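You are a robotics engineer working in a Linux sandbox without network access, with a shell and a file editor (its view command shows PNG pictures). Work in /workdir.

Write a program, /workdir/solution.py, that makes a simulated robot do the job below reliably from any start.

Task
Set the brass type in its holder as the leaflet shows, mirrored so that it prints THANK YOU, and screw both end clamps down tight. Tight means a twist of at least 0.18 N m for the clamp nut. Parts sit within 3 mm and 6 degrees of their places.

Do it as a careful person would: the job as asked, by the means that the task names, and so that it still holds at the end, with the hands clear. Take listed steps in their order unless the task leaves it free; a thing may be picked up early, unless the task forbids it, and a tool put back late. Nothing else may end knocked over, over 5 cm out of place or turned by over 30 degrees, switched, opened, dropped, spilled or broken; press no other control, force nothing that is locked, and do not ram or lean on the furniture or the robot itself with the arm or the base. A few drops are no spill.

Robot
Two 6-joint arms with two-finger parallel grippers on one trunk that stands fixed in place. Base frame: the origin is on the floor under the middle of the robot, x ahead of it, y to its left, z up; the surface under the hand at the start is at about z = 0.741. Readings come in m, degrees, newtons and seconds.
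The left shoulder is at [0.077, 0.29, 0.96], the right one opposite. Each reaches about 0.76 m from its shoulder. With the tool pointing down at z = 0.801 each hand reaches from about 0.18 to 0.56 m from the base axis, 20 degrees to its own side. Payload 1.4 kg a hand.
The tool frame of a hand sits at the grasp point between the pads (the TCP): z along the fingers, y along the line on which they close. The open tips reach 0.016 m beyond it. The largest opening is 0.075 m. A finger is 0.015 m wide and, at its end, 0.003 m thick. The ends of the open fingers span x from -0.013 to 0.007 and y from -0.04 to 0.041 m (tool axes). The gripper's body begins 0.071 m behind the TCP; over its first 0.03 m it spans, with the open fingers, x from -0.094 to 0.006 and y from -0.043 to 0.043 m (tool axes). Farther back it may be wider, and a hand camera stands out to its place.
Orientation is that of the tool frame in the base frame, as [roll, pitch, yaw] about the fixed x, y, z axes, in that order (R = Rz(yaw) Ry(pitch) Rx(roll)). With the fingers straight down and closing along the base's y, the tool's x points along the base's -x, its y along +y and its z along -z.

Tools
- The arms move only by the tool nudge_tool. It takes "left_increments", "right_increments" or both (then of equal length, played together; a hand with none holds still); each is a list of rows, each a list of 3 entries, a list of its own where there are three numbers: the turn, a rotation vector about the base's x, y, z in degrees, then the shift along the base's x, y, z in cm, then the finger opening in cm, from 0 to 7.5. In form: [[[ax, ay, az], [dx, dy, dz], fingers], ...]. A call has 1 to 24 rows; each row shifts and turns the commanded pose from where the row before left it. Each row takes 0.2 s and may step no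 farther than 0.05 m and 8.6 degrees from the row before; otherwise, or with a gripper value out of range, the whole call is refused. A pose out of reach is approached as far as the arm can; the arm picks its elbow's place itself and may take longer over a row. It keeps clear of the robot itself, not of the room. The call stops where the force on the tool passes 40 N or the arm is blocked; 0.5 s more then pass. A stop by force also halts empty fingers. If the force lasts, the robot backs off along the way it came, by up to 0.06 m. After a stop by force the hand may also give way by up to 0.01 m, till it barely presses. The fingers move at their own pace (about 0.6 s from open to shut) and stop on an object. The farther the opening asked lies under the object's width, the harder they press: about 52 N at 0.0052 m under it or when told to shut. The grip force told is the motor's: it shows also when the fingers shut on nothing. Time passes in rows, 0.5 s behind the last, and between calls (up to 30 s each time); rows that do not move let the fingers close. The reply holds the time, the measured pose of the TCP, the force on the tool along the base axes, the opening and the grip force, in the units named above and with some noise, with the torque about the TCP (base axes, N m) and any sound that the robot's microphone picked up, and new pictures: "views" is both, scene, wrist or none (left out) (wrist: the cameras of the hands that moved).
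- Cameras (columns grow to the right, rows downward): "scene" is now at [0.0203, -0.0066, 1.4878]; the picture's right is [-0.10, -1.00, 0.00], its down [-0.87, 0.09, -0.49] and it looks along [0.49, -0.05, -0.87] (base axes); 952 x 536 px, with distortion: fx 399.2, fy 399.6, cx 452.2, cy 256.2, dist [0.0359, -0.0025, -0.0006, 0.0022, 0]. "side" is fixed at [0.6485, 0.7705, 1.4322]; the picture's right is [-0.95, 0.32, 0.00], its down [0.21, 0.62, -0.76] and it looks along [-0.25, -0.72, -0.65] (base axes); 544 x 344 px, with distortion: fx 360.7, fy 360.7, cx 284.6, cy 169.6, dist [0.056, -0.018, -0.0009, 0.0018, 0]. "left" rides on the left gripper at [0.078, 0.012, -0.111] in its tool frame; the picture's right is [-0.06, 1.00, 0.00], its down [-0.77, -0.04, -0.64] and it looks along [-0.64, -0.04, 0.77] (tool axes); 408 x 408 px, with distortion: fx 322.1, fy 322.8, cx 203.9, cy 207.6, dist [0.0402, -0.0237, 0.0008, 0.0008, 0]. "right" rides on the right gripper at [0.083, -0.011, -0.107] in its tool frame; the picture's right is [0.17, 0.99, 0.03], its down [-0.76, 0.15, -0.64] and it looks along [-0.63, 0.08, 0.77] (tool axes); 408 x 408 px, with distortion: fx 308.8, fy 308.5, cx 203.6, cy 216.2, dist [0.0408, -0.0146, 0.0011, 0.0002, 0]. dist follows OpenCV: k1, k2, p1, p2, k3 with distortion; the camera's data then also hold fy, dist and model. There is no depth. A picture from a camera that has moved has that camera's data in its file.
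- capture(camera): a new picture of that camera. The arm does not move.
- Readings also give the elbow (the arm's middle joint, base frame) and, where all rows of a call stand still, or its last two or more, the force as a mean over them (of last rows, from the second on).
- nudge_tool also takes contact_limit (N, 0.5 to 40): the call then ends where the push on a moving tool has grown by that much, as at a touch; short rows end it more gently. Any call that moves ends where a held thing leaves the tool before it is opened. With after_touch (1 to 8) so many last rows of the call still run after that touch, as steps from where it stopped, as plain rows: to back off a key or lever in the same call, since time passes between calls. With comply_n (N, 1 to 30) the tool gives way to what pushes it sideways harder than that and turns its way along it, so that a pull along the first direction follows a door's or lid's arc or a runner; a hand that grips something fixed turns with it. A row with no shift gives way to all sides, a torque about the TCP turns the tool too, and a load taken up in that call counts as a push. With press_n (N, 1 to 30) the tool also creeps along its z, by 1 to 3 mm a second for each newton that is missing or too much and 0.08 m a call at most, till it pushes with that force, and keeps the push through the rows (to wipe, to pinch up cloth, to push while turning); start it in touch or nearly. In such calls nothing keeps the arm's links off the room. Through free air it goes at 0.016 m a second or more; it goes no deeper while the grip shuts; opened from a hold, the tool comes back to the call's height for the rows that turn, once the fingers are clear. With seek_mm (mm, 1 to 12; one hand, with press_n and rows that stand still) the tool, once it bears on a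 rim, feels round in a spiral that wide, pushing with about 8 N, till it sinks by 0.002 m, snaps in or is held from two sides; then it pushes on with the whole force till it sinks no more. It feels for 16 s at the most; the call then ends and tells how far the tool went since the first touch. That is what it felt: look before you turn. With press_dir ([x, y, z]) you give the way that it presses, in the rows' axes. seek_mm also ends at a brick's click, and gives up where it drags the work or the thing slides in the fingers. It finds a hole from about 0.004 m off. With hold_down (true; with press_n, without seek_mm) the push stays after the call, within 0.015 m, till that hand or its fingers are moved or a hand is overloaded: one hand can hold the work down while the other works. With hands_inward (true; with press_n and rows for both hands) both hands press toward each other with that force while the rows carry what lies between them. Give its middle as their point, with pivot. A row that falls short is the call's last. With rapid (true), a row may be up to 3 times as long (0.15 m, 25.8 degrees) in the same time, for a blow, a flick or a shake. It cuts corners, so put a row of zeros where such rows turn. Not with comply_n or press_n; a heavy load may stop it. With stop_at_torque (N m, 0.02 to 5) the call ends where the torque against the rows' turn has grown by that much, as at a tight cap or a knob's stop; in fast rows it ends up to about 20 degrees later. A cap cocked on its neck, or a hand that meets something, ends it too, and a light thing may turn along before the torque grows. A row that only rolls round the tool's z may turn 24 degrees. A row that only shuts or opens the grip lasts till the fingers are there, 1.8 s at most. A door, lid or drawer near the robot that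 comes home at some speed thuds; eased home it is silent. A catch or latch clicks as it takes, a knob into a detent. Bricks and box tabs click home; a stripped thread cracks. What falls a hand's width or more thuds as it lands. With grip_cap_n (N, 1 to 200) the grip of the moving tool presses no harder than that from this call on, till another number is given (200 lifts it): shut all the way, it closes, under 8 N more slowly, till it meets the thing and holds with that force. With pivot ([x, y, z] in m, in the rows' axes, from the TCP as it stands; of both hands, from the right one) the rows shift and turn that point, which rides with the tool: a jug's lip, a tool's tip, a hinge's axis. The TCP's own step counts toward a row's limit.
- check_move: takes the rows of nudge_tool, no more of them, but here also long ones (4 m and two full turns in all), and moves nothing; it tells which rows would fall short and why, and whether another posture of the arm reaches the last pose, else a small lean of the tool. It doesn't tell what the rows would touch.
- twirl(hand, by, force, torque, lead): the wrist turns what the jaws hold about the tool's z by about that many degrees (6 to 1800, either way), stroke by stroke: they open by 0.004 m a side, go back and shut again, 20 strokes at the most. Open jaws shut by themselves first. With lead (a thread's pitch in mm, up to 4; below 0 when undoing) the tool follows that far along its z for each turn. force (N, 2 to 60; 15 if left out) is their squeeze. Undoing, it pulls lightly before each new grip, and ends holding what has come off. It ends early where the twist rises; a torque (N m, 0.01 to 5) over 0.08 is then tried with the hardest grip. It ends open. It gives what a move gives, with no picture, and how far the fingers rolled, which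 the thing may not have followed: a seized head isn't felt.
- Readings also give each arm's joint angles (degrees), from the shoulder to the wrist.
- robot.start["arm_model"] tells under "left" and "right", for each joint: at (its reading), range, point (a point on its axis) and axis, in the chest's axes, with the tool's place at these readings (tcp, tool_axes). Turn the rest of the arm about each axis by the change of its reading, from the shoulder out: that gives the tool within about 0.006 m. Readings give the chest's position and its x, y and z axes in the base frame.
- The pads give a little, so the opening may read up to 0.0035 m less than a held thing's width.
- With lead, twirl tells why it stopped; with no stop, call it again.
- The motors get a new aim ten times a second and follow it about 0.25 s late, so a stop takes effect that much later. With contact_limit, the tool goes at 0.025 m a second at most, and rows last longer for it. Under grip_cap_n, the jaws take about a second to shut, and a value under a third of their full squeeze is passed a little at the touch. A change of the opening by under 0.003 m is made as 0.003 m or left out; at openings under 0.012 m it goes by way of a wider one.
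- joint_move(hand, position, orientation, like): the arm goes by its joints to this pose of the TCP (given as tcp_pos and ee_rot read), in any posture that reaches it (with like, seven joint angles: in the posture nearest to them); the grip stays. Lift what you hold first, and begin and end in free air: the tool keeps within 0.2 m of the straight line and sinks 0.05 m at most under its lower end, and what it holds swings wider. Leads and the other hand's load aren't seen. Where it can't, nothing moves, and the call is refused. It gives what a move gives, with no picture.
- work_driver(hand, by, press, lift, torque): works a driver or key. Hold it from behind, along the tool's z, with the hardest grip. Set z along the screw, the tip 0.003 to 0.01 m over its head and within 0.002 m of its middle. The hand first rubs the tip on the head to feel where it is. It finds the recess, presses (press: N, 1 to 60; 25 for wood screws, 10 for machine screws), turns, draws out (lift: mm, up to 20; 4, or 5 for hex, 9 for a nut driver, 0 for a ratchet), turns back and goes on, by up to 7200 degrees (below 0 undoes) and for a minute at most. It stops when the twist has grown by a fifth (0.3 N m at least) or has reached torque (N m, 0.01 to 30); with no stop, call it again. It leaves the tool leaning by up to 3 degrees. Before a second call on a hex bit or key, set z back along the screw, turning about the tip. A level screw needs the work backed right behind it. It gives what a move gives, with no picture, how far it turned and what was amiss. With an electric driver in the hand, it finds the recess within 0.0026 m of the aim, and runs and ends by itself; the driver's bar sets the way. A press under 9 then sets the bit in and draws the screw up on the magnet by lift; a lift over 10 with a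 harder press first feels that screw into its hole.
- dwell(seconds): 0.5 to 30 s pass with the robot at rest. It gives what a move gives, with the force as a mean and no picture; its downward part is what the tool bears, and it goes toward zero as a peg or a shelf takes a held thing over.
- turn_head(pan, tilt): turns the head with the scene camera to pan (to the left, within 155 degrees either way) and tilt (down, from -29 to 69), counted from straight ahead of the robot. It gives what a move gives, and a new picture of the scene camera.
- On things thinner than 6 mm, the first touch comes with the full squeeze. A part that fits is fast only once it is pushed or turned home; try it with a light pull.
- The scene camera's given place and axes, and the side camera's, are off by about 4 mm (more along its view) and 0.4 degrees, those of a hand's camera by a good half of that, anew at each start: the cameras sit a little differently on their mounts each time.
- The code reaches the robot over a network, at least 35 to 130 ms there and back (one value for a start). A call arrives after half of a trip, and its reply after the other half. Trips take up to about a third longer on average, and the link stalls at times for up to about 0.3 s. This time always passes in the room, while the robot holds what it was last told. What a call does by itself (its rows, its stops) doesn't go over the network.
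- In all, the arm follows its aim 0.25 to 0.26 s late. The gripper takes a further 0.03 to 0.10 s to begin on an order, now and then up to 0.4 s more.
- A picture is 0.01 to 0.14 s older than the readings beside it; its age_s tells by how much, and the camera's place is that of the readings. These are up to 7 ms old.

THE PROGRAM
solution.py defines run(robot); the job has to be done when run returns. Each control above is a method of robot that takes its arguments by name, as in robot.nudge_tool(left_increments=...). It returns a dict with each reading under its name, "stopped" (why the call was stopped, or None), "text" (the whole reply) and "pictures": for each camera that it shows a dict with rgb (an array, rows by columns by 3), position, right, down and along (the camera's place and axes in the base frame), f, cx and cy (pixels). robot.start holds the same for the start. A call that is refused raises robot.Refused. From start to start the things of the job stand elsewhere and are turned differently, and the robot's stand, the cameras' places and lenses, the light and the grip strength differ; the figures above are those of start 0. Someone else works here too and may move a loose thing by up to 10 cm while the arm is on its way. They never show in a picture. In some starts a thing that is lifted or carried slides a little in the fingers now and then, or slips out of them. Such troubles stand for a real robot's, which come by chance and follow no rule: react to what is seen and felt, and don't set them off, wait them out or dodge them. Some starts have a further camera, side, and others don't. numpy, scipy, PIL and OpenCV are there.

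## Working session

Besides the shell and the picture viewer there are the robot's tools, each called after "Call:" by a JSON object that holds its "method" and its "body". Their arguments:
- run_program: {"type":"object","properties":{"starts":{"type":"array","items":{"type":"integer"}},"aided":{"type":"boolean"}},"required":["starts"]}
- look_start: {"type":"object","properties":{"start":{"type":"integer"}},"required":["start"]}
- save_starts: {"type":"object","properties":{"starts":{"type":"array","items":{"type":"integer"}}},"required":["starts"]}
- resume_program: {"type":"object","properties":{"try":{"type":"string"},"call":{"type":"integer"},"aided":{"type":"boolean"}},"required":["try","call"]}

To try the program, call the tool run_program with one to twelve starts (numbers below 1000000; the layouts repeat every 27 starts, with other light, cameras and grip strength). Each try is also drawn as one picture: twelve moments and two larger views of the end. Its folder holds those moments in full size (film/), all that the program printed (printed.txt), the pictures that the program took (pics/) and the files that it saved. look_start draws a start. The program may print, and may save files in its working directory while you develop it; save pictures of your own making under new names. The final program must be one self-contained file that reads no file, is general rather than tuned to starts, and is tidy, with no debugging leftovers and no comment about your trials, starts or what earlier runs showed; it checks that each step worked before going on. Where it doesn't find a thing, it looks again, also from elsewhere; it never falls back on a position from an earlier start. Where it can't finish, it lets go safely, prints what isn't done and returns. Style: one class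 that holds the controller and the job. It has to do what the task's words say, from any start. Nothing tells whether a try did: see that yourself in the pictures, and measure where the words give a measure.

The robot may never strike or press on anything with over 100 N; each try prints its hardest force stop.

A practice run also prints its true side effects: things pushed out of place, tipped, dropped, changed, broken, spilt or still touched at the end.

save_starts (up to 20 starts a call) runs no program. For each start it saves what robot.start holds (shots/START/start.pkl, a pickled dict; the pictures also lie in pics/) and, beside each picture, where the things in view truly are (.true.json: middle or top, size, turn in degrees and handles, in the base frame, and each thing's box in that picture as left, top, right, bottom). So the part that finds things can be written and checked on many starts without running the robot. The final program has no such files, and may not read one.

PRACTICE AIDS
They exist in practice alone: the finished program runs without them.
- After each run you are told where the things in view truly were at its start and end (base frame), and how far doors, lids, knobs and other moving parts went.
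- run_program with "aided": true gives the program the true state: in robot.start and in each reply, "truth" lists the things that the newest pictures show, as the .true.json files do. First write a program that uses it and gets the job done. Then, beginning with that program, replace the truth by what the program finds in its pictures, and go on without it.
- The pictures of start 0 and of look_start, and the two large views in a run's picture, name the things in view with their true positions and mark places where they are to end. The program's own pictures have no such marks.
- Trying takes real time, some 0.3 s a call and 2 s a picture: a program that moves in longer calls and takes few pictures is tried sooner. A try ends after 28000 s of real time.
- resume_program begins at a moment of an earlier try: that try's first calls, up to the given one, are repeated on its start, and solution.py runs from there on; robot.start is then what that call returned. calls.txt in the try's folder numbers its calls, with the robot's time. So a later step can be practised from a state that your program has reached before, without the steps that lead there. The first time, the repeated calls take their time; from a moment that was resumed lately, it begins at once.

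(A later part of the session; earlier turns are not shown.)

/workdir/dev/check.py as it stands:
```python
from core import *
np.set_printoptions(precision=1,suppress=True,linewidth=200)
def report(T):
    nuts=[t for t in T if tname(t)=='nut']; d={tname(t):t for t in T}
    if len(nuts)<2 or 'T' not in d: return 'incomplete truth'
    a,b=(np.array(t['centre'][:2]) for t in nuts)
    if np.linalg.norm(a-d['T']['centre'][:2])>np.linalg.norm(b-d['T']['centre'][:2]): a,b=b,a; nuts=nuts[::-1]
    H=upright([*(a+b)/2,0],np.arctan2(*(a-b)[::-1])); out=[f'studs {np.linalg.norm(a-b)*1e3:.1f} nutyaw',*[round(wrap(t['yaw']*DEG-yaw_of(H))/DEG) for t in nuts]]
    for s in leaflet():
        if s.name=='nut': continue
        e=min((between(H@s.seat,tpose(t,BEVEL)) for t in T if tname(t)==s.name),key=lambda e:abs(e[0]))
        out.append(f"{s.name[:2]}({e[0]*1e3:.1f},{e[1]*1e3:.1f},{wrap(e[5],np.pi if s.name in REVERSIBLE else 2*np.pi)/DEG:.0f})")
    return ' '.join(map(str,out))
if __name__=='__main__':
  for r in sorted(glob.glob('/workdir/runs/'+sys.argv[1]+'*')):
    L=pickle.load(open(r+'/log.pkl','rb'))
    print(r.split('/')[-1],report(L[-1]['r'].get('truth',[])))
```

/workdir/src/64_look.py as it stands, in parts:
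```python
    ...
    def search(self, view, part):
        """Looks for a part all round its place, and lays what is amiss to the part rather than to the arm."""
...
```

```bash
cd /workdir; cat src/66_plan.py
```

```text
    # ------------------------------------------------------------ planning

    def effort(self, arm, tool, lean):
        """How awkward a pose of the tool is for the arm; endless if it cannot get there and up again."""
        joints = self.joints_for(arm, tool)
        spare = freedom(arm.chain, joints)
        if spare < 3 * DEG or freedom(arm.chain, self.joints_for(arm, self.raised(tool))) < 2 * DEG \
                or self.headroom(arm, tool, joints) < 6 * MM:
            return np.inf
        return (((lean - 15 * DEG) / (15 * DEG)) ** 2 + (max(62 * DEG - joints[2], 0) / (11 * DEG)) ** 2
                + (max(10 * DEG - spare, 0) / (4 * DEG)) ** 2)

    def elbowroom(self, tool, hand, plan):
        """The distance from the points of a hand to the things of a ground plan; none if they near the bench."""
        points, floor = apply(tool, hand), self.bench()
        height = points[:, 2].min() - floor
        return min(gap_to(plan, points[points[:, 2] < floor + 50 * MM]), height + 3 * MM) if height > 2 * MM else 0.0

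    def efforts(self, part, place, headings, offsets, margin):
        """The effort of each grasp of a part in this place, by arm, heading, lean and offset."""
        table, plan = np.full((len(self.arms), len(HEADINGS), len(LEANS), len(offsets)), np.inf), self.obstacles(part)
        plan = plan[np.linalg.norm(plan[:, :2] - place[:2, 3], axis=1) < 0.22 + plan[:, 2]]
        grasps = itertools.product(enumerate(self.arms), np.flatnonzero(headings), enumerate(LEANS))
        for (a, arm), h, (l, lean) in grasps:
            shut, wide = span(part.name, HEADINGS[h]), opening_for(part.name, HEADINGS[h])
            hand = hand_skin(arm.mount, *np.arange(shut, wide + MM, LEEWAY))
            for o, offset in enumerate(offsets):
                tool = place @ grasp_pose(part.name, HEADINGS[h], lean, offset)
                effort = self.effort(arm, tool, lean) if o == 0 or lean > 45 * DEG else effort
                room = self.elbowroom(tool, hand, plan) if effort < np.inf else 0.0
                if room > margin:
                    table[a, h, l, o] = effort + abs(offset) / (8 * MM) + 1.5 * np.exp((margin - room) / (1.5 * MM))
        return table

    def stages(self, part):
        """Free spots of the bench where a part can be put down to be taken anew."""
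        plan, margin = self.obstacles(part), (58 if part.name == "clamp" else 42) * MM
        spots = corners(np.arange(0.28, 0.5, 0.02), np.arange(-0.4, 0.41, 0.02), (self.bench(),))
        spots = spots[[gap_to(plan, spot[None]) > margin for spot in spots]]
        return [spots[np.linalg.norm(spots[:, :2] - stage, axis=1).argmin()] for stage in STAGES] if len(spots) else []

    def takings(self, part, place):
        """The effort of each grasp that takes a part from this place; the fingers may square it as they close."""
        skew = np.abs([heading - squared(part.name, heading) for heading in HEADINGS])
        narrow = np.array([span(part.name, heading) < 0.055 for heading in HEADINGS])
        table = self.efforts(part, place, narrow & (skew < 31 * DEG), offsets_for(part.name), 2.5 * MM)
        return 0.4 * table + (skew[:, None, None] / (12 * DEG)) ** 2

    def plan(self, part, goal, at_once=True):
        """The part's next move: to the goal or, if no grasp suits both places, to a spot from which one does."""
        square = np.round([squared(part.name, heading) / HEADINGS[1] for heading in HEADINGS]).astype(int)
        across = (np.abs(np.sin(HEADINGS)) < 0.01) | (part.name in ROUND)
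        taking = self.takings(part, self.place_of(part))
        setting = self.efforts(part, goal, across, offsets_for(part.name), 1.2 * MM)
        sweeps = clockwise_room(setting)
        if part.name == "nut":
            setting += (150 * DEG / (sweeps + DEG)) ** 2
        alike = range(0, 24, 1 if part.name in ROUND else 12 if part.name in REVERSIBLE else 24)

        def option(table, place, turn, onward, final):
            total = taking + table[:, (square + turn) % 24]
            a, h, l, o = np.unravel_index(total.argmin(), total.shape)
            return Record(effort=total.min() + onward, arm=self.arms[a], heading=HEADINGS[h], lean=LEANS[l],
                          offset=OFFSETS[o], place=place @ upright(0, HEADINGS[turn]), turn=HEADINGS[turn], final=final,
                          sweep=sweeps[a, (square[h] + turn) % 24, l, o])

        options = [option(setting, goal, turn, 0, True) for turn in alike if at_once]
        if min((choice.effort for choice in options), default=np.inf) > setting.min() + 2.5:
            for spot in self.stages(part):
                table = 0.4 * self.efforts(part, pose(spot), HEADINGS >= 0, OFFSETS[:1], 5 * MM)
                for turn in range(24):
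                    onward = min((np.roll(table, twin - turn, 1) + setting).min() for twin in alike)
                    options.append(option(table, pose(spot), turn, 2.5 + min(onward, 50), False))
        best = min(options, key=lambda choice: choice.effort, default=None)
        return best if best and best.effort < np.inf else None

    def plan_sweep(self, part):
        """A push with the shut fingers' flank, which reaches farther than a grasp, to where a part can be taken."""
        place, middle, plan, options = self.place_of(part), self.middle_of(part), self.obstacles(part), []
        body = apply(place, SHAPES[part.name].box)
        for arm, side, angle, bank in itertools.product(self.arms, (-1, 1), np.arange(40, 121, 10) * DEG, SWEEP_BANKS):
            heading = polar_of(arm.chain, pose(middle))[0] - side * angle
            touch, hand = sweep_pose(body, heading, side * bank), hand_skin(arm.mount, 0)
            way, effort = touch[:3, 0], 0
            for length in np.arange(-10, 81, 10) * MM:
                tool = shifted(touch, length * way)
                effort = max(effort, self.effort(arm, tool, bank))
                if effort == np.inf or self.elbowroom(tool, hand, plan) < 5 * MM \
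                        or length > 0 and gap_to(plan, body + length * way) < min(gap_to(plan, body) - MM, 15 * MM):
                    break
                if length > 15 * MM:
                    options.append(Record(arm=arm, start=shifted(touch, -10 * MM * way), end=tool, shift=length * way,
                                          gain=self.remoteness(middle) - self.remoteness(middle + length * way),
                                          effort=effort))
        options.sort(key=lambda option: -option.effort)
        easiest = {tuple(np.round(option.shift / (15 * MM))): option for option in options}.values()
        for option in easiest:
            option.onward = self.takings(part, shifted(place, option.shift)).min()
        return min((option for option in easiest if option.onward < np.inf or option.gain > 12 * MM),
                   key=lambda option: (option.onward, -option.gain), default=None)

    def plan_roll(self, part):
        """A grasp and a place, its own if possible, with room to tip a part over."""
        offset, own = SHAPES[part.name].box[-1, 0] - ROLL_INSET, self.place_of(part)
        grasp, plan, options = grasp_pose(part.name, 0, ROLL_LEAN, offset), self.obstacles(part), []
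        places = [(own, heading) for heading in HEADINGS[:None if part.name in ROUND else 1]]
        places += [(upright(spot, yaw), 0) for spot in self.stages(part) for yaw in HEADINGS]
        for arm, (place, heading) in itertools.product(self.arms, places):
            tools = [place @ upright(0, heading) @ tipping(part.name, angle) @ grasp for angle in (0, ROLL_ANGLE)]
            hand = hand_skin(arm.mount, opening_for(part.name, 0))
            room = min(gap_to(plan, apply(tool, hand)) for tool in tools)
            effort = sum(self.effort(arm, tool, 0) for tool in tools) + 3 * (place is not own) + 10 * MM / max(room, MM)
            if room > 3 * MM and effort < np.inf:
                options.append(Record(effort=effort, arm=arm, heading=heading, lean=ROLL_LEAN, offset=offset,
                                      place=place, final=place is own))
        if not options:
            raise Setback(f"there is no room to roll the {part.name}")
        return min(options, key=lambda option: option.effort)

    def plan_strokes(self, step):
        """The grasp of a nut on its stud from which it can be turned farthest in one stroke."""
        efforts = self.efforts(step.part, self.seat(step), HEADINGS >= 0, OFFSETS[:1], 1.5 * MM)
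        sweeps = clockwise_room(np.where(efforts < 25, efforts, np.inf))
        if not sweeps.any():
            raise Setback("there is no room to turn the nut")
        a, h, l, o = np.unravel_index((sweeps - 0.3 * np.abs(LEANS - 15 * DEG)[:, None]).argmax(), sweeps.shape)
        return Record(arm=self.arms[a], heading=HEADINGS[h], lean=LEANS[l], sweep=sweeps[a, h, l, o])
```

```bash
cd /workdir; grep -v "lower\|mount\|fit holder\|twist\|stroke\|regrip" runs/046_start1016/notes.txt | cut -c1-200 | awk -F'[][]' '$2>230' | grep -n "CHECKPOINT advance O" | head -1; grep -v "lower\|mount\|fit holder\|twist\|stroke\|regrip" runs/046_start1016/notes.txt | cut -c1-230 | awk '/CHECKPOINT advance O/{f=1} f' | grep -v "fit track\|fit grip\|moved by\|grasp error\|fit recog" | head -210
```

```text
187:[906] CHECKPOINT advance O
[906] CHECKPOINT advance O
[906] MOVE O right 0.0 15.0 0.0 False 3.87
[920]   width 20.2 21.0
[922] STOPPED stopped in row 9 (right hand): the held thing left the tool; the commanded pose is now the measured one
[922] SETBACK stopped in row 9 (right hand): the held thing left the tool; the commanded pose is now the measured one
[922] CHECKPOINT advance O
[930]    recognise [430. -80.] [('heart', 0.86, 0.49), ('O (toppled, 0)', 0.83, 0.98), ('O (toppled, 1)', 0.83, 0.98), ('O (toppled, 2)', 0.81, 0.86)]
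[933]    recognise [427.3 -79.7] [('O (toppled, 0)', 0.83, 0.9), ('O (toppled, 1)', 0.83, 0.9), ('O (toppled, 2)', 0.82, 0.87)]
[935]    recognise [427.5 -80. ] [('O (toppled, 0)', 0.86, 0.86), ('O (toppled, 1)', 0.86, 0.86), ('O (toppled, 2)', 0.85, 0.88)]
[938] MOVE O (toppled, 0) right 0.0 15.0 0.0 True 0.14
[950]   width 23.0 21.0
[961]   touched down [-0.8 -3.2 -1.1 -0.4  0.5 -0.3]
[965] CHECKPOINT advance O
[965] MOVE O (toppled, 0) right 0.0 47.0 -3.05 True 2.09
[978]   width 23.0 21.0
[989]   touched down [ 0.5 -0.8  1.2 -0.1 -0.1 -0.2]
[996]    recognise [ 391.  -214.7] [('O (toppled, 0)', 0.83, 0.94), ('O (toppled, 1)', 0.83, 0.92), ('O (toppled, 2)', 0.84, 0.93)]
[999]    recognise [ 391.2 -214.8] [('O (toppled, 0)', 0.83, 0.94), ('O (toppled, 1)', 0.83, 0.93), ('O (toppled, 2)', 0.83, 0.94)]
[1002]    recognise [ 391.1 -214.7] [('O (toppled, 0)', 0.83, 0.79), ('O (toppled, 1)', 0.83, 0.79), ('O (toppled, 2)', 0.83, 0.93)]
[1002] CHECKPOINT advance O
[1002] MOVE O (toppled, 2) right 180.0 5.0 0.0 True 2.51
[1016]   width 20.2 21.0
[1027]   touched down [-1.  -1.7 -0.8 -0.1  0.2  0.1]
[1031] CHECKPOINT advance O
[1031] MOVE O (toppled, 2) right 0.0 47.0 -2.0 True 2.09
[1044]   width 20.2 21.0
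[1049]    SLID [-0.  -1.  -0.3 -0.2 -0.1  0.1]
[1055]   touched down [ 0.4  2.7  2.4  1.   0.3 -0.3]
[1062]    recognise [ 391.9 -211.6] [('heart', 0.87, 0.45), ('O (toppled, 0)', 0.86, 0.92), ('O (toppled, 1)', 0.86, 0.92), ('O (toppled, 2)', 0.84, 0.72)]
[1064]    recognise [ 392.2 -212. ] [('O (toppled, 0)', 0.86, 0.93), ('O (toppled, 1)', 0.86, 0.93), ('O (toppled, 2)', 0.82, 0.8)]
[1066]    recognise [ 392.3 -211.9] [('O (toppled, 0)', 0.86, 0.85), ('O (toppled, 1)', 0.86, 0.85), ('O (toppled, 2)', 0.86, 0.85)]
[1066] CHECKPOINT advance O
[1066] MOVE O (toppled, 1) right 0.0 15.0 0.0 True 0.14
[1080]   width 18.4 18.9
[1091]   touched down [ 0.2 -0.3 -0.4 -0.1 -0.   0. ]
[1095] CHECKPOINT advance O
[1095] MOVE O (toppled, 1) right 0.0 47.0 -2.0 True 2.09
[1108]   width 18.4 18.9
[1119]   touched down [ 0.5 -1.2 -1.  -0.3 -0.5  0.1]
[1126]    recognise [ 393.8 -214.5] [('O (toppled, 0)', 0.84, 0.9), ('O (toppled, 1)', 0.84, 0.9), ('O (toppled, 2)', 0.82, 0.82)]
[1129]    recognise [ 394.  -214.5] [('O (toppled, 0)', 0.86, 0.9), ('O (toppled, 1)', 0.86, 0.9), ('O (toppled, 2)', 0.84, 0.91)]
[1132]    recognise [ 394.1 -214.6] [('O (toppled, 0)', 0.83, 0.97), ('O (toppled, 1)', 0.83, 0.95), ('O (toppled, 2)', 0.82, 0.94)]
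[1132] CHECKPOINT advance O
[1132] MOVE O (toppled, 0) right 180.0 5.0 0.0 True 2.61
[1146]   width 23.0 21.0
[1148] STOPPED stopped in row 8 (right hand): the held thing left the tool; the commanded pose is now the measured one
[1148] SETBACK stopped in row 8 (right hand): the held thing left the tool; the commanded pose is now the measured one
[1148] CHECKPOINT advance O
[1156]    recognise [ 400. -230.] [('O (toppled, 0)', 0.84, 0.85), ('O (toppled, 1)', 0.84, 0.9), ('O (toppled, 2)', 0.84, 0.97)]
[1159]    recognise [ 398.6 -231.3] [('O (toppled, 0)', 0.84, 0.8), ('O (toppled, 1)', 0.84, 0.81), ('O (toppled, 2)', 0.85, 0.92)]
[1161]    recognise [ 398.5 -230.4] [('O (toppled, 0)', 0.83, 0.94), ('O (toppled, 1)', 0.83, 0.94), ('O (toppled, 2)', 0.83, 0.91)]
[1164] MOVE O (toppled, 2) right 0.0 15.0 0.0 True 0.14
[1173]   width 22.7 21.0
[1184]   touched down [-0.8 -0.6 -0.7 -0.2  0.1  0.1]
[1188] CHECKPOINT advance O
[1188] MOVE O (toppled, 2) right 0.0 47.0 -2.0 True 2.09
[1199]   width 22.7 21.0
[1201] STOPPED stopped in row 5 (right hand): the held thing left the tool; the commanded pose is now the measured one
[1201] SETBACK stopped in row 5 (right hand): the held thing left the tool; the commanded pose is now the measured one
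[1201] CHECKPOINT advance O
[1210]    recognise [ 380. -202.] [('O (toppled, 0)', 0.85, 0.85), ('O (toppled, 1)', 0.85, 0.85), ('O (toppled, 2)', 0.86, 0.73)]
[1212]    recognise [ 376.5 -201. ] [('O (toppled, 0)', 0.84, 0.92), ('O (toppled, 1)', 0.84, 0.92), ('O (toppled, 2)', 0.84, 0.74)]
[1214]    recognise [ 376.6 -201.1] [('O (toppled, 0)', 0.84, 0.81), ('O (toppled, 1)', 0.84, 0.8), ('O (toppled, 2)', 0.85, 0.92)]
[1217] MOVE O (toppled, 1) right 0.0 5.0 0.0 True 1.19
[1229]   width 22.7 18.9
[1241]   touched down [-0.4 -0.8 -0.2 -0.1  0.3 -0.1]
[1245] CHECKPOINT advance O
[1245] MOVE O (toppled, 1) right 0.0 47.0 -2.0 True 2.09
[1259]   width 22.7 18.9
[1270]   touched down [-2.2  0.4  4.6 -1.   0.5 -0.6]
[1277]    recognise [ 396.5 -213.1] [('O (toppled, 0)', 0.84, 0.93), ('O (toppled, 1)', 0.84, 0.93), ('O (toppled, 2)', 0.82, 0.85)]
[1280]    recognise [ 396.9 -213.3] [('O (toppled, 0)', 0.85, 0.91), ('O (toppled, 1)', 0.85, 0.91), ('O (toppled, 2)', 0.81, 0.9)]
[1283]    recognise [ 396.7 -213.1] [('O (toppled, 0)', 0.83, 0.88), ('O (toppled, 1)', 0.83, 0.88), ('O (toppled, 2)', 0.83, 0.91)]
[1283] CHECKPOINT advance O
[1283] MOVE O (toppled, 0) right 180.0 5.0 0.0 True 2.62
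[1295]   width 18.4 21.0
[1297] STOPPED stopped in row 8 (right hand): the held thing left the tool; the commanded pose is now the measured one
[1297] SETBACK stopped in row 8 (right hand): the held thing left the tool; the commanded pose is now the measured one
[1297] CHECKPOINT advance O
[1305]    recognise [ 408. -206.] [('O (toppled, 0)', 0.83, 0.84), ('O (toppled, 1)', 0.83, 0.84), ('O (toppled, 2)', 0.82, 0.98)]
[1307]    recognise [ 405.7 -205.5] [('O (toppled, 0)', 0.83, 0.92), ('O (toppled, 1)', 0.83, 0.92), ('O (toppled, 2)', 0.84, 0.83)]
[1309]    recognise [ 405.9 -205.9] [('O (toppled, 0)', 0.83, 0.91), ('O (toppled, 1)', 0.83, 0.91), ('O (toppled, 2)', 0.85, 0.81)]
[1312] MOVE O (toppled, 2) right 0.0 15.0 0.0 True 0.14
[1323]   width 22.7 21.0
[1334]   touched down [-0.   0.  -0.9 -0.2 -0.3  0.1]
[1338] CHECKPOINT advance O
[1338] MOVE O (toppled, 2) right 0.0 47.0 -2.0 True 2.09
[1348]   width 22.7 21.0
[1359]   touched down [-0.1  1.1  1.3  0.4  0.2 -0. ]
[1366]    recognise [ 393.9 -210.9] [('O (toppled, 0)', 0.84, 0.96), ('O (toppled, 1)', 0.84, 0.96), ('O (toppled, 2)', 0.82, 0.9)]
[1368]    recognise [ 395.  -210.6] [('O (toppled, 0)', 0.84, 0.95), ('O (toppled, 1)', 0.84, 0.95), ('O (toppled, 2)', 0.82, 0.9)]
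[1370]    recognise [ 395.  -210.6] [('O (toppled, 0)', 0.83, 0.91), ('O (toppled, 1)', 0.83, 0.91), ('O (toppled, 2)', 0.83, 0.82)]
[1370] CHECKPOINT advance O
[1370] MOVE O (toppled, 1) right 0.0 15.0 0.0 True 0.14
[1381]   width 18.4 18.9
[1392]   touched down [-0.2 -1.5 -0.5 -0.2 -0.4 -0.1]
[1396] CHECKPOINT advance O
[1396] MOVE O (toppled, 1) right 0.0 47.0 -2.0 True 2.09
[1409]   width 18.4 18.9
[1420]   touched down [-1.6  0.5  0.1 -0.2 -0.1 -0.6]
[1427]    recognise [ 396.1 -214.3] [('O', 0.99, 0.96), ('O', 0.99, 0.95), ('O', 0.99, 0.7), ('O', 0.99, 0.77), ('O', 0.99, 0.71), ('O', 0.99, 0.77), ('O', 0.99, 0.84), ('O', 0.99, 0.81), ('O', 0.99, 0.73), ('O', 0.99, 0.71), ('O'
[1427] CHECKPOINT advance O
[1427] MOVE O right 0.0 15.0 0.0 False 3.87
[1437]   width 20.2 21.0
[1439] STOPPED stopped in row 7 (right hand): the held thing left the tool; the commanded pose is now the measured one
[1439] SETBACK stopped in row 7 (right hand): the held thing left the tool; the commanded pose is now the measured one
[1439] CHECKPOINT advance O
[1447]    recognise [ 462. -174.] [('O (toppled, 0)', 0.83, 0.98), ('O (toppled, 1)', 0.83, 0.98), ('O (toppled, 2)', 0.83, 0.96)]
[1450]    recognise [ 460.7 -174.1] [('O (toppled, 0)', 0.83, 0.75), ('O (toppled, 1)', 0.83, 0.77), ('O (toppled, 2)', 0.83, 0.83)]
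[1453]    recognise [ 460.5 -174.2] [('O (toppled, 0)', 0.84, 0.91), ('O (toppled, 1)', 0.84, 0.91), ('O (toppled, 2)', 0.84, 0.96)]
[1456] MOVE O (toppled, 1) right 0.0 47.0 -2.0 True 2.52
[1467]   width 22.7 18.9
[1478]   touched down [-2.5  0.4  1.8  0.8 -0.2  0.5]
[1485]    recognise [ 457.8 -154.1] [('O (toppled, 0)', 0.84, 1.0), ('O (toppled, 1)', 0.84, 1.0), ('O (toppled, 2)', 0.82, 0.96)]
[1488]    recognise [ 458.3 -153. ] [('O (toppled, 0)', 0.84, 0.86), ('O (toppled, 1)', 0.84, 0.84), ('O (toppled, 2)', 0.82, 0.87)]
[1491]    recognise [ 459.  -153.2] [('O (toppled, 0)', 0.84, 0.95), ('O (toppled, 1)', 0.84, 0.95), ('O (toppled, 2)', 0.82, 0.9)]
[1491] CHECKPOINT advance O
[1491] MOVE O (toppled, 0) right 180.0 5.0 0.0 True 2.74
[1502]   width 18.4 21.0
[1514]   touched down [-0.4 -1.2 -0.2 -0.3  0.2 -0.5]
[1518] CHECKPOINT advance O
[1518] MOVE O (toppled, 0) right 0.0 47.0 -3.05 True 2.09
[1531]   width 18.4 21.0
[1536]    SLID [-0.   0.7 -1.3 -0.  -0.1  0. ]
[1542]   touched down [-2.9  0.6  2.7 -0.5  0.2 -0.5]
[1549]    recognise [ 394.4 -212.3] [('O (toppled, 2)', 0.84, 0.83)]
[1551]    recognise [ 397.9 -212.2] [('O (toppled, 0)', 0.85, 0.91), ('O (toppled, 1)', 0.85, 0.91), ('O (toppled, 2)', 0.85, 0.78)]
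[1553]    recognise [ 397.9 -212.2] [('O (toppled, 0)', 0.86, 0.94), ('O (toppled, 1)', 0.86, 0.94), ('O (toppled, 2)', 0.84, 0.84)]
[1555]    recognise [ 397.8 -212. ] [('heart', 0.86, 0.42), ('O (toppled, 0)', 0.85, 0.91), ('O (toppled, 1)', 0.85, 0.91), ('O (toppled, 2)', 0.83, 0.79)]
[1555] CHECKPOINT advance O
[1555] MOVE O (toppled, 2) right 180.0 5.0 0.0 True 2.67
[1566]   width 20.2 21.0
[1571]    SLID [ 1.3  0.  -0.8 -0.1 -1.1  0. ]
[1577]   touched down [-0.6 -0.4 -0.1 -0.3 -0.   0.3]
[1581] CHECKPOINT advance O
[1581] MOVE O (toppled, 2) right 0.0 47.0 -2.0 True 2.09
[1594]   width 20.2 21.0
[1605]   touched down [ 0.7 -0.5 -0.1  0.  -0.4 -0.2]
[1612]    recognise [ 393.1 -212.5] [('O (toppled, 0)', 0.83, 0.77), ('O (toppled, 1)', 0.83, 0.79), ('O (toppled, 2)', 0.83, 0.88)]
[1615]    recognise [ 393.5 -212.5] [('O (toppled, 0)', 0.84, 0.81), ('O (toppled, 1)', 0.84, 0.81), ('O (toppled, 2)', 0.84, 0.9)]
[1617]    recognise [ 393.4 -212.5] [('O (toppled, 0)', 0.84, 0.94), ('O (toppled, 1)', 0.84, 0.93), ('O (toppled, 2)', 0.83, 0.88)]
[1617] CHECKPOINT advance O
[1617] MOVE O (toppled, 1) right 0.0 15.0 0.0 True 0.14
[1629]   width 22.7 18.9
[1640]   touched down [-1.3 -1.7 -1.1 -0.2  0.1  0.6]
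[1644] CHECKPOINT advance O
[1644] MOVE O (toppled, 1) right 0.0 47.0 -2.0 True 2.09
[1656]   width 22.7 18.9
[1667]   touched down [-1.8  0.4  3.8 -0.7 -0.2 -0.3]
[1674]    recognise [ 393.2 -213.9] [('O (toppled, 0)', 0.86, 0.79), ('O (toppled, 1)', 0.86, 0.77), ('O (toppled, 2)', 0.82, 0.84)]
[1676]    recognise [ 393.5 -214.4] [('O (toppled, 0)', 0.86, 0.88), ('O (toppled, 1)', 0.86, 0.88), ('O (toppled, 2)', 0.83, 0.83)]
[1679]    recognise [ 393.6 -213.7] [('O (toppled, 0)', 0.86, 0.92), ('O (toppled, 1)', 0.86, 0.91), ('O (toppled, 2)', 0.84, 0.72)]
[1679] CHECKPOINT advance O
[1679] MOVE O (toppled, 0) right 180.0 5.0 0.0 True 2.65
[1689]   width 18.4 21.0
[1694]    SLID [ 0.4 -0.1 -0.   0.1 -3.2 -0.1]
[1700]   touched down [ 0.6  0.2  0.1  0.  -0.1 -0.1]
[1704] CHECKPOINT advance O
[1704] MOVE O (toppled, 0) right 0.0 47.0 -3.05 True 2.09
[1717]   width 18.4 21.0
[1728]   touched down [ 1.  -0.8  2.4  0.4 -0.2 -0.4]
[1735]    recognise [ 396.5 -212.3] [('O', 1.0, 0.95), ('O', 1.0, 0.96), ('O', 1.0, 0.72), ('O', 1.0, 0.76), ('O', 1.0, 0.8), ('O', 1.0, 0.78), ('O', 1.0, 0.85), ('O', 1.0, 0.81), ('O', 1.0, 0.77), ('O', 1.0, 0.75), ('O', 1.0, 0.8
[1735] CHECKPOINT advance O
[1735] MOVE O right 0.0 15.0 0.0 False 3.87
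[1746]   width 20.2 21.0
[1749] STOPPED stopped in row 9 (right hand): the held thing left the tool; the commanded pose is now the measured one
[1749] SETBACK stopped in row 9 (right hand): the held thing left the tool; the commanded pose is now the measured one
[1749] CHECKPOINT advance O
[1758]    recognise [322.  18.] [('O (toppled, 0)', 0.84, 0.91), ('O (toppled, 1)', 0.84, 0.91), ('O (toppled, 2)', 0.83, 0.71)]
[1761]    recognise [319.   16.4] [('O (toppled, 0)', 0.8, 0.97), ('O (toppled, 1)', 0.8, 0.97), ('O (toppled, 2)', 0.8, 0.91)]
[1764]    recognise [320.2  16. ] [('O (toppled, 0)', 0.81, 0.77), ('O (toppled, 1)', 0.81, 0.81), ('O (toppled, 2)', 0.81, 0.89)]
[1767] MOVE O (toppled, 1) right 0.0 15.0 0.0 True 0.14
[1777]   width 22.7 18.9
[1789]   touched down [-1.7 -2.4 -0.8 -0.3  0.4 -0. ]
[1793] CHECKPOINT advance O
[1793] MOVE O (toppled, 1) right 0.0 47.0 -2.0 True 2.09
[1807]   width 23.0 18.9
[1812]    SLID [-0.1 -1.4  1.2  0.7  0.5 -0.2]
[1818]   touched down [-2.8  0.9  2.7 -0.9  0.3 -0.7]
[1825]    recognise [ 393.9 -216.9] [('O (toppled, 0)', 0.85, 0.83), ('O (toppled, 1)', 0.85, 0.83), ('O (toppled, 2)', 0.82, 0.86)]
[1828]    recognise [ 394.6 -217.6] [('O (toppled, 0)', 0.84, 0.8), ('O (toppled, 1)', 0.84, 0.8), ('O (toppled, 2)', 0.83, 0.8)]
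[1831]    recognise [ 394.6 -217.2] [('O (toppled, 0)', 0.85, 0.88), ('O (toppled, 1)', 0.85, 0.88), ('O (toppled, 2)', 0.86, 0.82)]
[1831] CHECKPOINT advance O
[1831] MOVE O (toppled, 0) right 180.0 5.0 0.0 True 2.65
[1841]   width 18.4 21.0
[1846]    SLID [ 0.1 -0.1 -0.3 -0.  -3.1 -0.1]
[1852]   touched down [ 0.9  0.8 -0.3  0.   0.2  0. ]
[1856] CHECKPOINT advance O
[1856] MOVE O (toppled, 0) right 0.0 47.0 -3.05 True 2.09
[1869]   width 18.4 21.0
[1880]   touched down [ 1.8 -1.2  2.3  0.   0.1 -0. ]
[1887]    recognise [ 398. -212.] [('O', 0.97, 0.95), ('O', 0.97, 0.78), ('O', 0.97, 0.71), ('O', 0.97, 0.73), ('O', 0.97, 0.75), ('O', 0.97, 0.76), ('O', 0.97, 0.84), ('O', 0.97, 0.81), ('O', 0.97, 0.77), ('O', 0.97, 0.73), ('O',
[1887] CHECKPOINT stand_back 
```

```bash
cd /workdir; python3 - <<'E'
import re,glob,collections
tab=collections.defaultdict(list)
for f in sorted(glob.glob('runs/0[34]*/notes.txt')):
    mv=None
    for l in open(f):
        m=re.search(r'MOVE (.*?) (left|right) ([\d.]+) ([\d.]+)',l)
        if m: mv=m.groups()
        m=re.search(r'  width ([\d.]+) ([\d.]+)',l)
        if m and mv:
            h=float(mv[2]); sk=abs((h+45)%90-45)
            if mv[0] not in('nut',) and 'toppled' not in mv[0] and sk>0:
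                tab[(sk,mv[0],round(h/90)%2)].append(round(float(m[1])-float(m[2]),1))
            mv=None
for k in sorted(tab): print(k,tab[k])
E
cd dev; python3 check.py 046
```

```text
(15.0, 'A', 0) [-0.7, -0.6]
(15.0, 'H', 0) [-1.0, -0.8]
(15.0, 'H', 1) [-1.2, -1.0, -1.0]
(15.0, 'K', 0) [-1.0, -0.6, -0.8, -1.0, -1.0, -0.9, -0.8]
(15.0, 'N', 0) [-1.2, -1.0, -1.1, -1.1, -1.0, -1.2]
(15.0, 'N', 1) [-1.0]
(15.0, 'O', 0) [-0.9]
(15.0, 'O', 1) [1.2, 1.2]
(15.0, 'T', 0) [-1.2, -1.0, -1.2]
(15.0, 'U', 0) [-0.8, -0.8, -1.0, -0.7, -0.7, -0.9]
(15.0, 'Y', 0) [-1.0, -0.5, -0.9, -0.8, -1.0, -1.0, -1.1, -1.1, -1.0, -1.2]
(15.0, 'clamp', 1) [2.2, 2.3, 2.7, 2.3, 2.3, 2.3, 2.3, 2.3, 2.3, 2.3, 2.7]
(15.0, 'fallen part', 0) [-25.4, -25.4, -25.4, -25.4, -25.4, -25.4, -25.4, -25.4, -25.4, -25.4]
(15.0, 'heart', 0) [-1.0, -0.7, -1.0, -1.2, -1.0]
(15.0, 'heart', 1) [-1.0]
(15.0, 'nut (upturned)', 1) [-0.7, -0.7, -0.7, -0.7, -0.7, -0.9, -0.7, -0.9, -1.2, -0.9, -0.8, -1.4]
(30.0, 'H', 1) [-0.9, -1.0, -1.0, -1.0]
(30.0, 'T', 0) [-1.2, -1.2]
(30.0, 'T', 1) [-0.8, -0.8]
(30.0, 'clamp', 0) [-1.2, -1.1]
(30.0, 'nut (upturned)', 0) [-1.4]
(30.0, 'nut (upturned)', 1) [-1.4, -0.6]
(45.0, 'fallen part', 0) [-25.4, -25.4, -25.4, -25.4, -25.4, -25.4, -25.4, -25.4, -25.4, -25.4]
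(45.0, 'nut (upturned)', 0) [-0.8, -0.8, -0.9, -0.9, -0.6, -1.0, -1.0, -1.0, -1.0, -1.3, -1.3]
046_start1006 studs 238.5 nutyaw 149 8 cl(1.0,-0.4,-1) T(0.5,1.0,0) H(0.2,1.2,0) A(0.1,0.4,0) N(-0.6,0.7,-1) K(-0.1,0.8,-1) he(0.1,1.1,-1) Y(-0.3,0.4,-1) O(0.4,0.6,-1) U(0.8,0.8,-1) cl(1.0,-0.4,-1)
046_start1007 studs 239.1 nutyaw -115 165 cl(0.3,-0.2,0) T(-0.2,-0.2,0) H(0.5,0.4,0) A(0.5,-0.0,0) N(0.8,0.5,0) K(1.3,0.1,-1) he(1.5,0.6,-1) Y(0.3,0.1,0) O(-1.0,0.6,0) U(-0.6,0.2,-1) cl(1.3,-0.4,-1)
046_start1011 studs 239.0 nutyaw 37 100 cl(0.2,-0.0,0) T(0.5,0.8,-1) H(1.2,0.4,-1) A(0.1,0.6,-1) N(0.4,0.9,0) K(0.8,0.4,0) he(-0.1,0.5,0) Y(-0.4,0.7,0) O(-0.8,0.9,0) U(-0.4,0.3,0) cl(1.3,-1.0,0)
046_start1016 studs 268.0 nutyaw 180 53 cl(14.6,-0.3,-46) T(29.1,33.8,-46) H(33.9,44.6,-46) A(39.5,57.6,-46) N(44.0,72.0,-46) K(49.0,85.0,-46) he(55.0,98.6,-46) Y(60.9,113.0,-45) O(208.3,-194.9,90) U(-34.1,389.9,-106) cl(-253.9,0.3,134)
046_start1017 studs 239.1 nutyaw -24 152 cl(0.3,-0.2,0) T(0.8,-0.1,0) H(0.5,-0.6,0) A(1.5,0.0,0) N(1.9,-0.4,-1) K(2.3,0.1,-1) he(2.6,-0.3,-1) Y(2.3,0.2,-1) O(-0.0,-0.4,-2) U(0.4,0.2,-2) cl(0.3,0.6,-1)
046_start1033 studs 238.5 nutyaw 149 11 cl(1.0,0.6,-1) T(0.5,1.0,-1) H(0.1,0.2,-1) A(0.1,0.4,-1) N(-1.6,0.7,0) K(-1.1,0.9,0) he(-1.0,0.1,0) Y(-1.3,0.5,0) O(-0.6,0.7,0) U(-0.2,0.9,0) cl(-0.0,-0.2,0)
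046_start1034 studs 239.1 nutyaw -105 169 cl(-0.7,0.6,-1) T(-1.2,0.8,0) H(-0.5,0.4,0) A(-0.5,-0.0,0) N(-0.2,0.5,0) K(0.3,1.1,0) he(1.5,0.6,-1) Y(0.3,1.1,-1) O(-1.0,0.6,0) U(-0.6,0.2,0) cl(0.3,-0.2,0)
046_start1038 studs 239.0 nutyaw 48 104 cl(0.2,-0.0,0) T(0.6,-0.2,0) H(0.2,0.3,0) A(1.1,0.7,-1) N(0.4,-0.1,-1) K(-1.2,0.2,-1) he(-0.1,0.5,-1) Y(-1.4,0.6,-1) O(-0.8,0.9,-1) U(-1.4,0.2,0) cl(1.3,-1.0,0)
```

```bash
cd /workdir; cat src/64_look.py
```

```text
    # ------------------------------------------------------------ looking

    def look(self, arm):
        """A new picture of the hand's camera; while the fingers are empty they tell where the camera sits."""
        view = make_view(self.call("capture", camera=arm.hand)["pictures"][arm.hand])
        if arm.mount is None:
            arm.mount = inverse(view.pose) @ arm.reading
        if arm.held is None and np.trace(arm.mount_spread[:3, :3]) > (0.2 * MM) ** 2:
            fit = fit_shape(view, finger_shape(arm.width), arm.mount, arm.mount_spread)
            self.say("    mount", round(fit.share, 2), between(arm.mount, fit.pose) * U6)
            if fit.share > 0.6:
                arm.mount = fit.pose
                arm.mount_spread = np.linalg.inv(np.linalg.inv(arm.mount_spread) + blunted(fit, 0.2 * MM, 0.5 * DEG))
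        view.arm, view.blockers = arm, hand_solids(arm.mount, arm.width)
        view.slots, view.camera = arm.slots, lambda mean: self.tool(arm, mean) @ inverse(arm.mount)
        return view

    def look_with_head(self, direction):
        for arm in self.arms:
            self.park(arm)
        view = make_view(self.call("turn_head", pan=direction[0], tilt=direction[1])["pictures"]["scene"])
        view.direction = direction
        view.slots, view.camera = self.head_slots, lambda mean: view.pose @ screw(mean[self.head_slots])
        return view

    def sight(self, view, slots, place):
        """How a thing's pose in the camera's frame follows from the unknowns, and which of them matter."""
        return lambda mean: inverse(view.camera(mean)) @ place(mean), np.r_[view.slots, self.bench_slot, slots]

    def screens(self, view, but=None):
        """The solids of the parts, in the camera's frame."""
        places = [(part, self.place_of(part)) for part in self.lying() if part.name]
        places += [(arm.held, self.tool(arm) @ arm.grip) for arm in self.arms if arm.held]
        local = inverse(view.camera(self.belief.mean))
        return [(local @ place, SHAPES[part.name].solids[0]) for part, place in places if part is not but]

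    def see_holder(self, view):
        """Ties the camera to the holder; if that shows clearly where it was not expected, the arm has given way."""
        predict, slots = self.sight(view, self.holder_slots, self.holder)
        (guess, spread), screens = foresee(self.belief, predict, slots), self.screens(view)
        if in_sight(view, apply(guess, HOLDER.edges[:, :3]), screens).sum() < 40:
            return False
        fit = fit_holder(view, guess, spread, screens)
        self.note("holder", fit, guess, view)
        sighting = (predict, slots, fit.pose, blunted(fit, 0.15 * MM, 0.15 * DEG))
        if fit.share > 0.6 and assimilate(self.belief, *sighting):
            return True
        if fit.share < 0.8 or view.arm is None:
            return False
        doubt_unknowns(self.belief, view.slots[PLAY], 4 * PLAY_SIZE)
        doubt_unknowns(self.belief, view.slots[STRETCH], ARM_SIGMA[STRETCH])
        return assimilate(self.belief, *sighting)

    def accept(self, view, part, fit):
        predict, slots = self.sight(view, part.slots, lambda mean: self.place_of(part, mean))
        turn = np.array([2, 2, 1e4 if part.name in ROUND else 0.5]) * DEG
        information = blunted(fit, 0.2 * MM, turn, 0.008)
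        return fit.share > 0.6 and assimilate(self.belief, predict, slots, fit.pose, information)

    def track(self, view, part):
        """Refines the place of a part that should be just where it was."""
        guess, spread = foresee(self.belief, *self.sight(view, part.slots, lambda mean: self.place_of(part, mean)))
        screens = self.screens(view, part)
        screens += [(inverse(view.camera(self.belief.mean)) @ self.holder(), planes) for planes in HOLDER.solids[1:]]
        fit = fit_shape(view, SHAPES[part.name], guess, spread + ROUGH / 4, screens)
        self.note("track " + part.name, fit, guess, view)
        return self.accept(view, part, fit)

    def search(self, view, part):
        """Looks for a part all round its place, and lays what is amiss to the part rather than to the arm."""
        camera, place, offsets = view.camera(self.belief.mean), self.place_of(part), (-8 * MM, 0, 8 * MM)
        fit = max((fit_shape(view, SHAPES[part.name], inverse(camera) @ shifted(place, shift), ROUGH)
                   for shift in corners(offsets, offsets, (0,))), key=lambda fit: fit.share)
        self.note("search " + part.name, fit, inverse(camera) @ place, view)
        if fit.share < 0.72:
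            return False
        self.relocate(part.slots, place, 12 * MM, 5 * DEG, 4 * MM)
        return self.accept(view, part, fit)

    def spot(self, arm, part):
        """Looks at a part that the hand is about to touch; a stretched arm is less sure of where it is."""
        view = self.look(arm)
        if part.name == STRAY:
            self.see_holder(view)
            return True
        if arm.joints[2] < STRETCHED:
            return self.search(view, part) or self.track(view, part)
        return self.track(view, part) or self.search(view, part)

    def recognise(self, view, part, names):
        """Looks for a part near its place, however it is turned, and gives it the name that fits it best."""
        camera = view.camera(self.belief.mean)
        middle = inverse(camera) @ pose(self.middle_of(part))
        found = suggestions(view, middle, 16 * MM, names)
        fits = [(fit_shape(view, SHAPES[name], guess, ROUGH), score, name) for score, name, guess in found]
        self.say("   recognise", self.place_of(part)[:2, 3] * 1e3, [(n, round(s, 2), round(f.share, 2)) for f, s, n in fits])
        fits = [entry for entry in fits if entry[0].share > 0.62]
        if not fits:
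            return False
        fit, _, name = max(fits, key=lambda entry: entry[0].share / 2 + entry[1])
        if name in TOPPLED and part.name in TOPPLED and self.track(view, part):
            return True
        place = camera @ fit.pose
        if any(other.name and other is not part and np.linalg.norm((self.place_of(other) - place)[:3, 3]) < 10 * MM
               for other in self.lying()):
            return False
        part.name = name
        self.relocate(part.slots, place, 20 * MM, 10 * DEG)
        self.note("recognise " + name, fit, fit.pose, view)
        return self.accept(view, part, fit)

    def see_grip(self, arm, view):
        """Checks how the held part sits; it has slid if it is clearly neither as first seen nor as it then stood."""
        axes, outline = np.kron(np.eye(2), arm.grip[:3, :3]), SHAPES[arm.held.name]
        fit = fit_shape(view, outline, arm.looks[0], axes.T @ np.diag(GRIP_SIGMA ** 2) @ axes)
        self.note("grip", fit, arm.looks[0], view)
        now, *before = (project(view, apply(place, outline.box[1::2])) for place in (fit.pose, *arm.looks))
        if fit.share > 0.6 and np.linalg.norm(now - before, axis=2).mean(1).min() > 1:
            slide = max((inverse(place) @ fit.pose for place in arm.looks), key=np.trace)
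            self.say("   SLID", between(np.eye(4), slide) * U6)
            arm.grip, arm.looks = arm.grip @ slide, arm.looks @ slide

    def learn_grip(self, arm, part):
        """Sees how a part that still stands on its ground sits in the closed fingers."""
        place, outline = self.place_of(part), SHAPES[part.name]
        arm.held, arm.grip = part, squeezed(part.name, inverse(self.tool(arm)) @ place)
        axes, view, top = np.kron(np.eye(2), arm.grip[:3, :3]), self.look(arm), outline.box[1, 2] * EZ
        fit = fit_shape(view, outline, arm.mount @ arm.grip, 4 * axes.T @ np.diag(GRIP_SIGMA ** 2) @ axes)
        self.note("grip", fit, arm.mount @ arm.grip, view)
        arm.grip = shifted(arm.grip, apply(inverse(arm.mount) @ fit.pose, top) - apply(arm.grip, top))
        arm.looks = np.array([fit.pose, arm.mount @ arm.grip])
        self.ground(arm, place[2, 3])

    def ground(self, arm, height):
        """Moves the held part's estimate along the line of sight, where pictures tell little, to a known height."""
        place = self.tool(arm) @ arm.grip
        sight = apply(place, SHAPES[arm.held.name].box[1, 2] * EZ) - (self.tool(arm) @ inverse(arm.mount))[:3, 3]
        sight[2] = min(sight[2], -0.7 * np.linalg.norm(sight[:2]))
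        arm.grip = inverse(self.tool(arm)) @ shifted(place, sight / sight[2] * (height - place[2, 3]))

    def vantages(self, arm, point):
        """Poses from which the hand's camera sees a point of the bench well, the best first."""
        above = pose((max(point[0], STAND_FRONT + 0.1), point[1], self.bench() + TRAVEL_HEIGHT))
        bearing, reach, height = polar_of(arm.chain, above)[:3]
        for heading in np.array([0, 45, -45]) * DEG:
            for back, lean in itertools.product((0, 0.03, 0.06, 0.1), np.array([0, 15, 28, 40]) * DEG):
                tool = polar_pose(arm.chain, bearing, max(reach, 0.24) - back, height, heading, lean)
                joints = self.joints_for(arm, tool)
                if freedom(arm.chain, joints) > 6 * DEG and self.headroom(arm, tool, joints) > 25 * MM:
                    yield tool
                    break

    def views(self, part):
        """Pictures of a part by the nearer hand's camera, from one side after another."""
        point = self.place_of(part)[:3, 3]
        arm = self.arms[int(point[1] < 0)]
        self.use(arm)
        for tool in self.vantages(arm, point):
            self.travel(arm, tool, 50 * MM)
            view = self.look(arm)
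            self.see_holder(view)
            yield view

    def inspect(self, part):
        """Looks for a part that may have moved a little; one that is not found is forgotten."""
        found = any(self.recognise(view, part, [part.name]) or self.track(view, part) for view in self.views(part))
        if not found:
            self.forget(part)
        return found

    def identify(self, part):
        """Finds out what a thing is; it has toppled if it is a blank block from every side."""
        kinds = [kind_of(part.name)] if part.name else self.missing()
        names = {*STOCK, UPTURNED, *(name for name in TOPPLED if kind_of(name) in kinds)}
        for view in self.views(part):
            if self.recognise(view, part, names) and part.name not in TOPPLED:
                return

    def chart(self, view):
        """A map from a picture of the head, with the cells that the holder, the known parts and big things cover."""
        camera = view.camera(self.belief.mean)
        bench, eye = bench_map(view, camera, self.bench() + PLATE_THICKNESS), camera[:3, 3]
        bodies = [apply(self.holder(), corners((-length, length), (-width, width), (-PLATE_THICKNESS, top)))
                  for _, _, length, width, _, top in PLANS["holder"][:2]]
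        holder = np.max([silhouette(bench, eye, body) for body in bodies], 0)
        bench.holder, bench.parts = cv2.dilate(holder, disc(3 * MM)) > 0, 0 * holder
        for part in self.lying():
            cells = silhouette(bench, eye, apply(self.place_of(part), SHAPES[part.name or "nut"].box))
            if bench.odd[cells > 0].mean() < 0.15:
                self.forget(part)
            else:
                bench.parts |= cells
        bench.big, tall = tall_things(bench, holder | bench.parts)
        if self.room is None:
            self.room = MAP_STEP * cv2.distanceTransform(1 - tall * (bench.points[..., 0] > 0.56), cv2.DIST_L2, 5)
        return bench

    def find_holder(self):
        for direction in HEAD_DIRECTIONS:
            view = self.look_with_head(direction)
            guess = guess_holder(bench_map(view, view.pose, self.bench() + PLATE_THICKNESS))
            if guess is not None:
                self.relocate(self.holder_slots, guess, 8 * MM, 3 * DEG)
                if self.see_holder(view):
                    self.first_view = view
                    self.chart(view)
                    return
        raise Setback("the holder was not found")

    def calibrate(self, arm):
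        """Learns where the arm truly is by looking at the holder from several sides."""
        self.use(arm)
        self.look(arm)
        seen = 0
        for along, height, heading in CALIBRATION_VIEWS:
            bearing, reach = polar_of(arm.chain, self.holder() @ pose(-arm.side * along * EX))[:2]
            lean = np.interp(reach, (0.42, 0.52), (0, 22 * DEG))
            polar = (bearing, min(reach, 0.5), self.bench() + height, arm.side * heading * DEG, lean)
            self.travel(arm, polar_pose(arm.chain, *polar), 50 * MM)
            seen += self.see_holder(self.look(arm))
            if seen == 3:
                return
        raise Setback(f"the {arm.hand} hand's camera did not find the holder")

    def missing(self):
        """The names of the parts that have not been found, unless those that have fallen over make up for them."""
        names = [part.name for part in self.parts if part.name]
        absent = list((Counter(STOCK) - Counter(names)).elements())
        return absent if len(absent) > sum(name not in STOCK for name in names) else []

    def survey(self):
        """Finds the parts that are missing: the head shows where something lies, and a hand's camera what it is."""
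        self.parts = [part for part in self.parts if part.name]
        for radius, direction in itertools.product((0.47, 0.8), HEAD_DIRECTIONS):
            bench = self.chart(self.look_with_head(direction))
            places = [place for place in loose_things(bench, bench.odd * ~bench.holder)
                      if np.linalg.norm(place - self.holder()[:3, 3]) < radius]
            places.sort(key=lambda place: (place[1] > 0, abs(place[1])))
            strangers = [self.add_part(None, place) for place in places]
            for part in strangers:
                known = [ground_plan(other.name, self.place_of(other)) for other in self.lying() if other.name]
                if not self.missing() or any(gap_to(plan, self.middle_of(part)[None]) < 4 * MM for plan in known):
                    self.forget(part)
                else:
                    self.identify(part)
            if not self.missing() and not any(part.name for part in strangers):
                return
```

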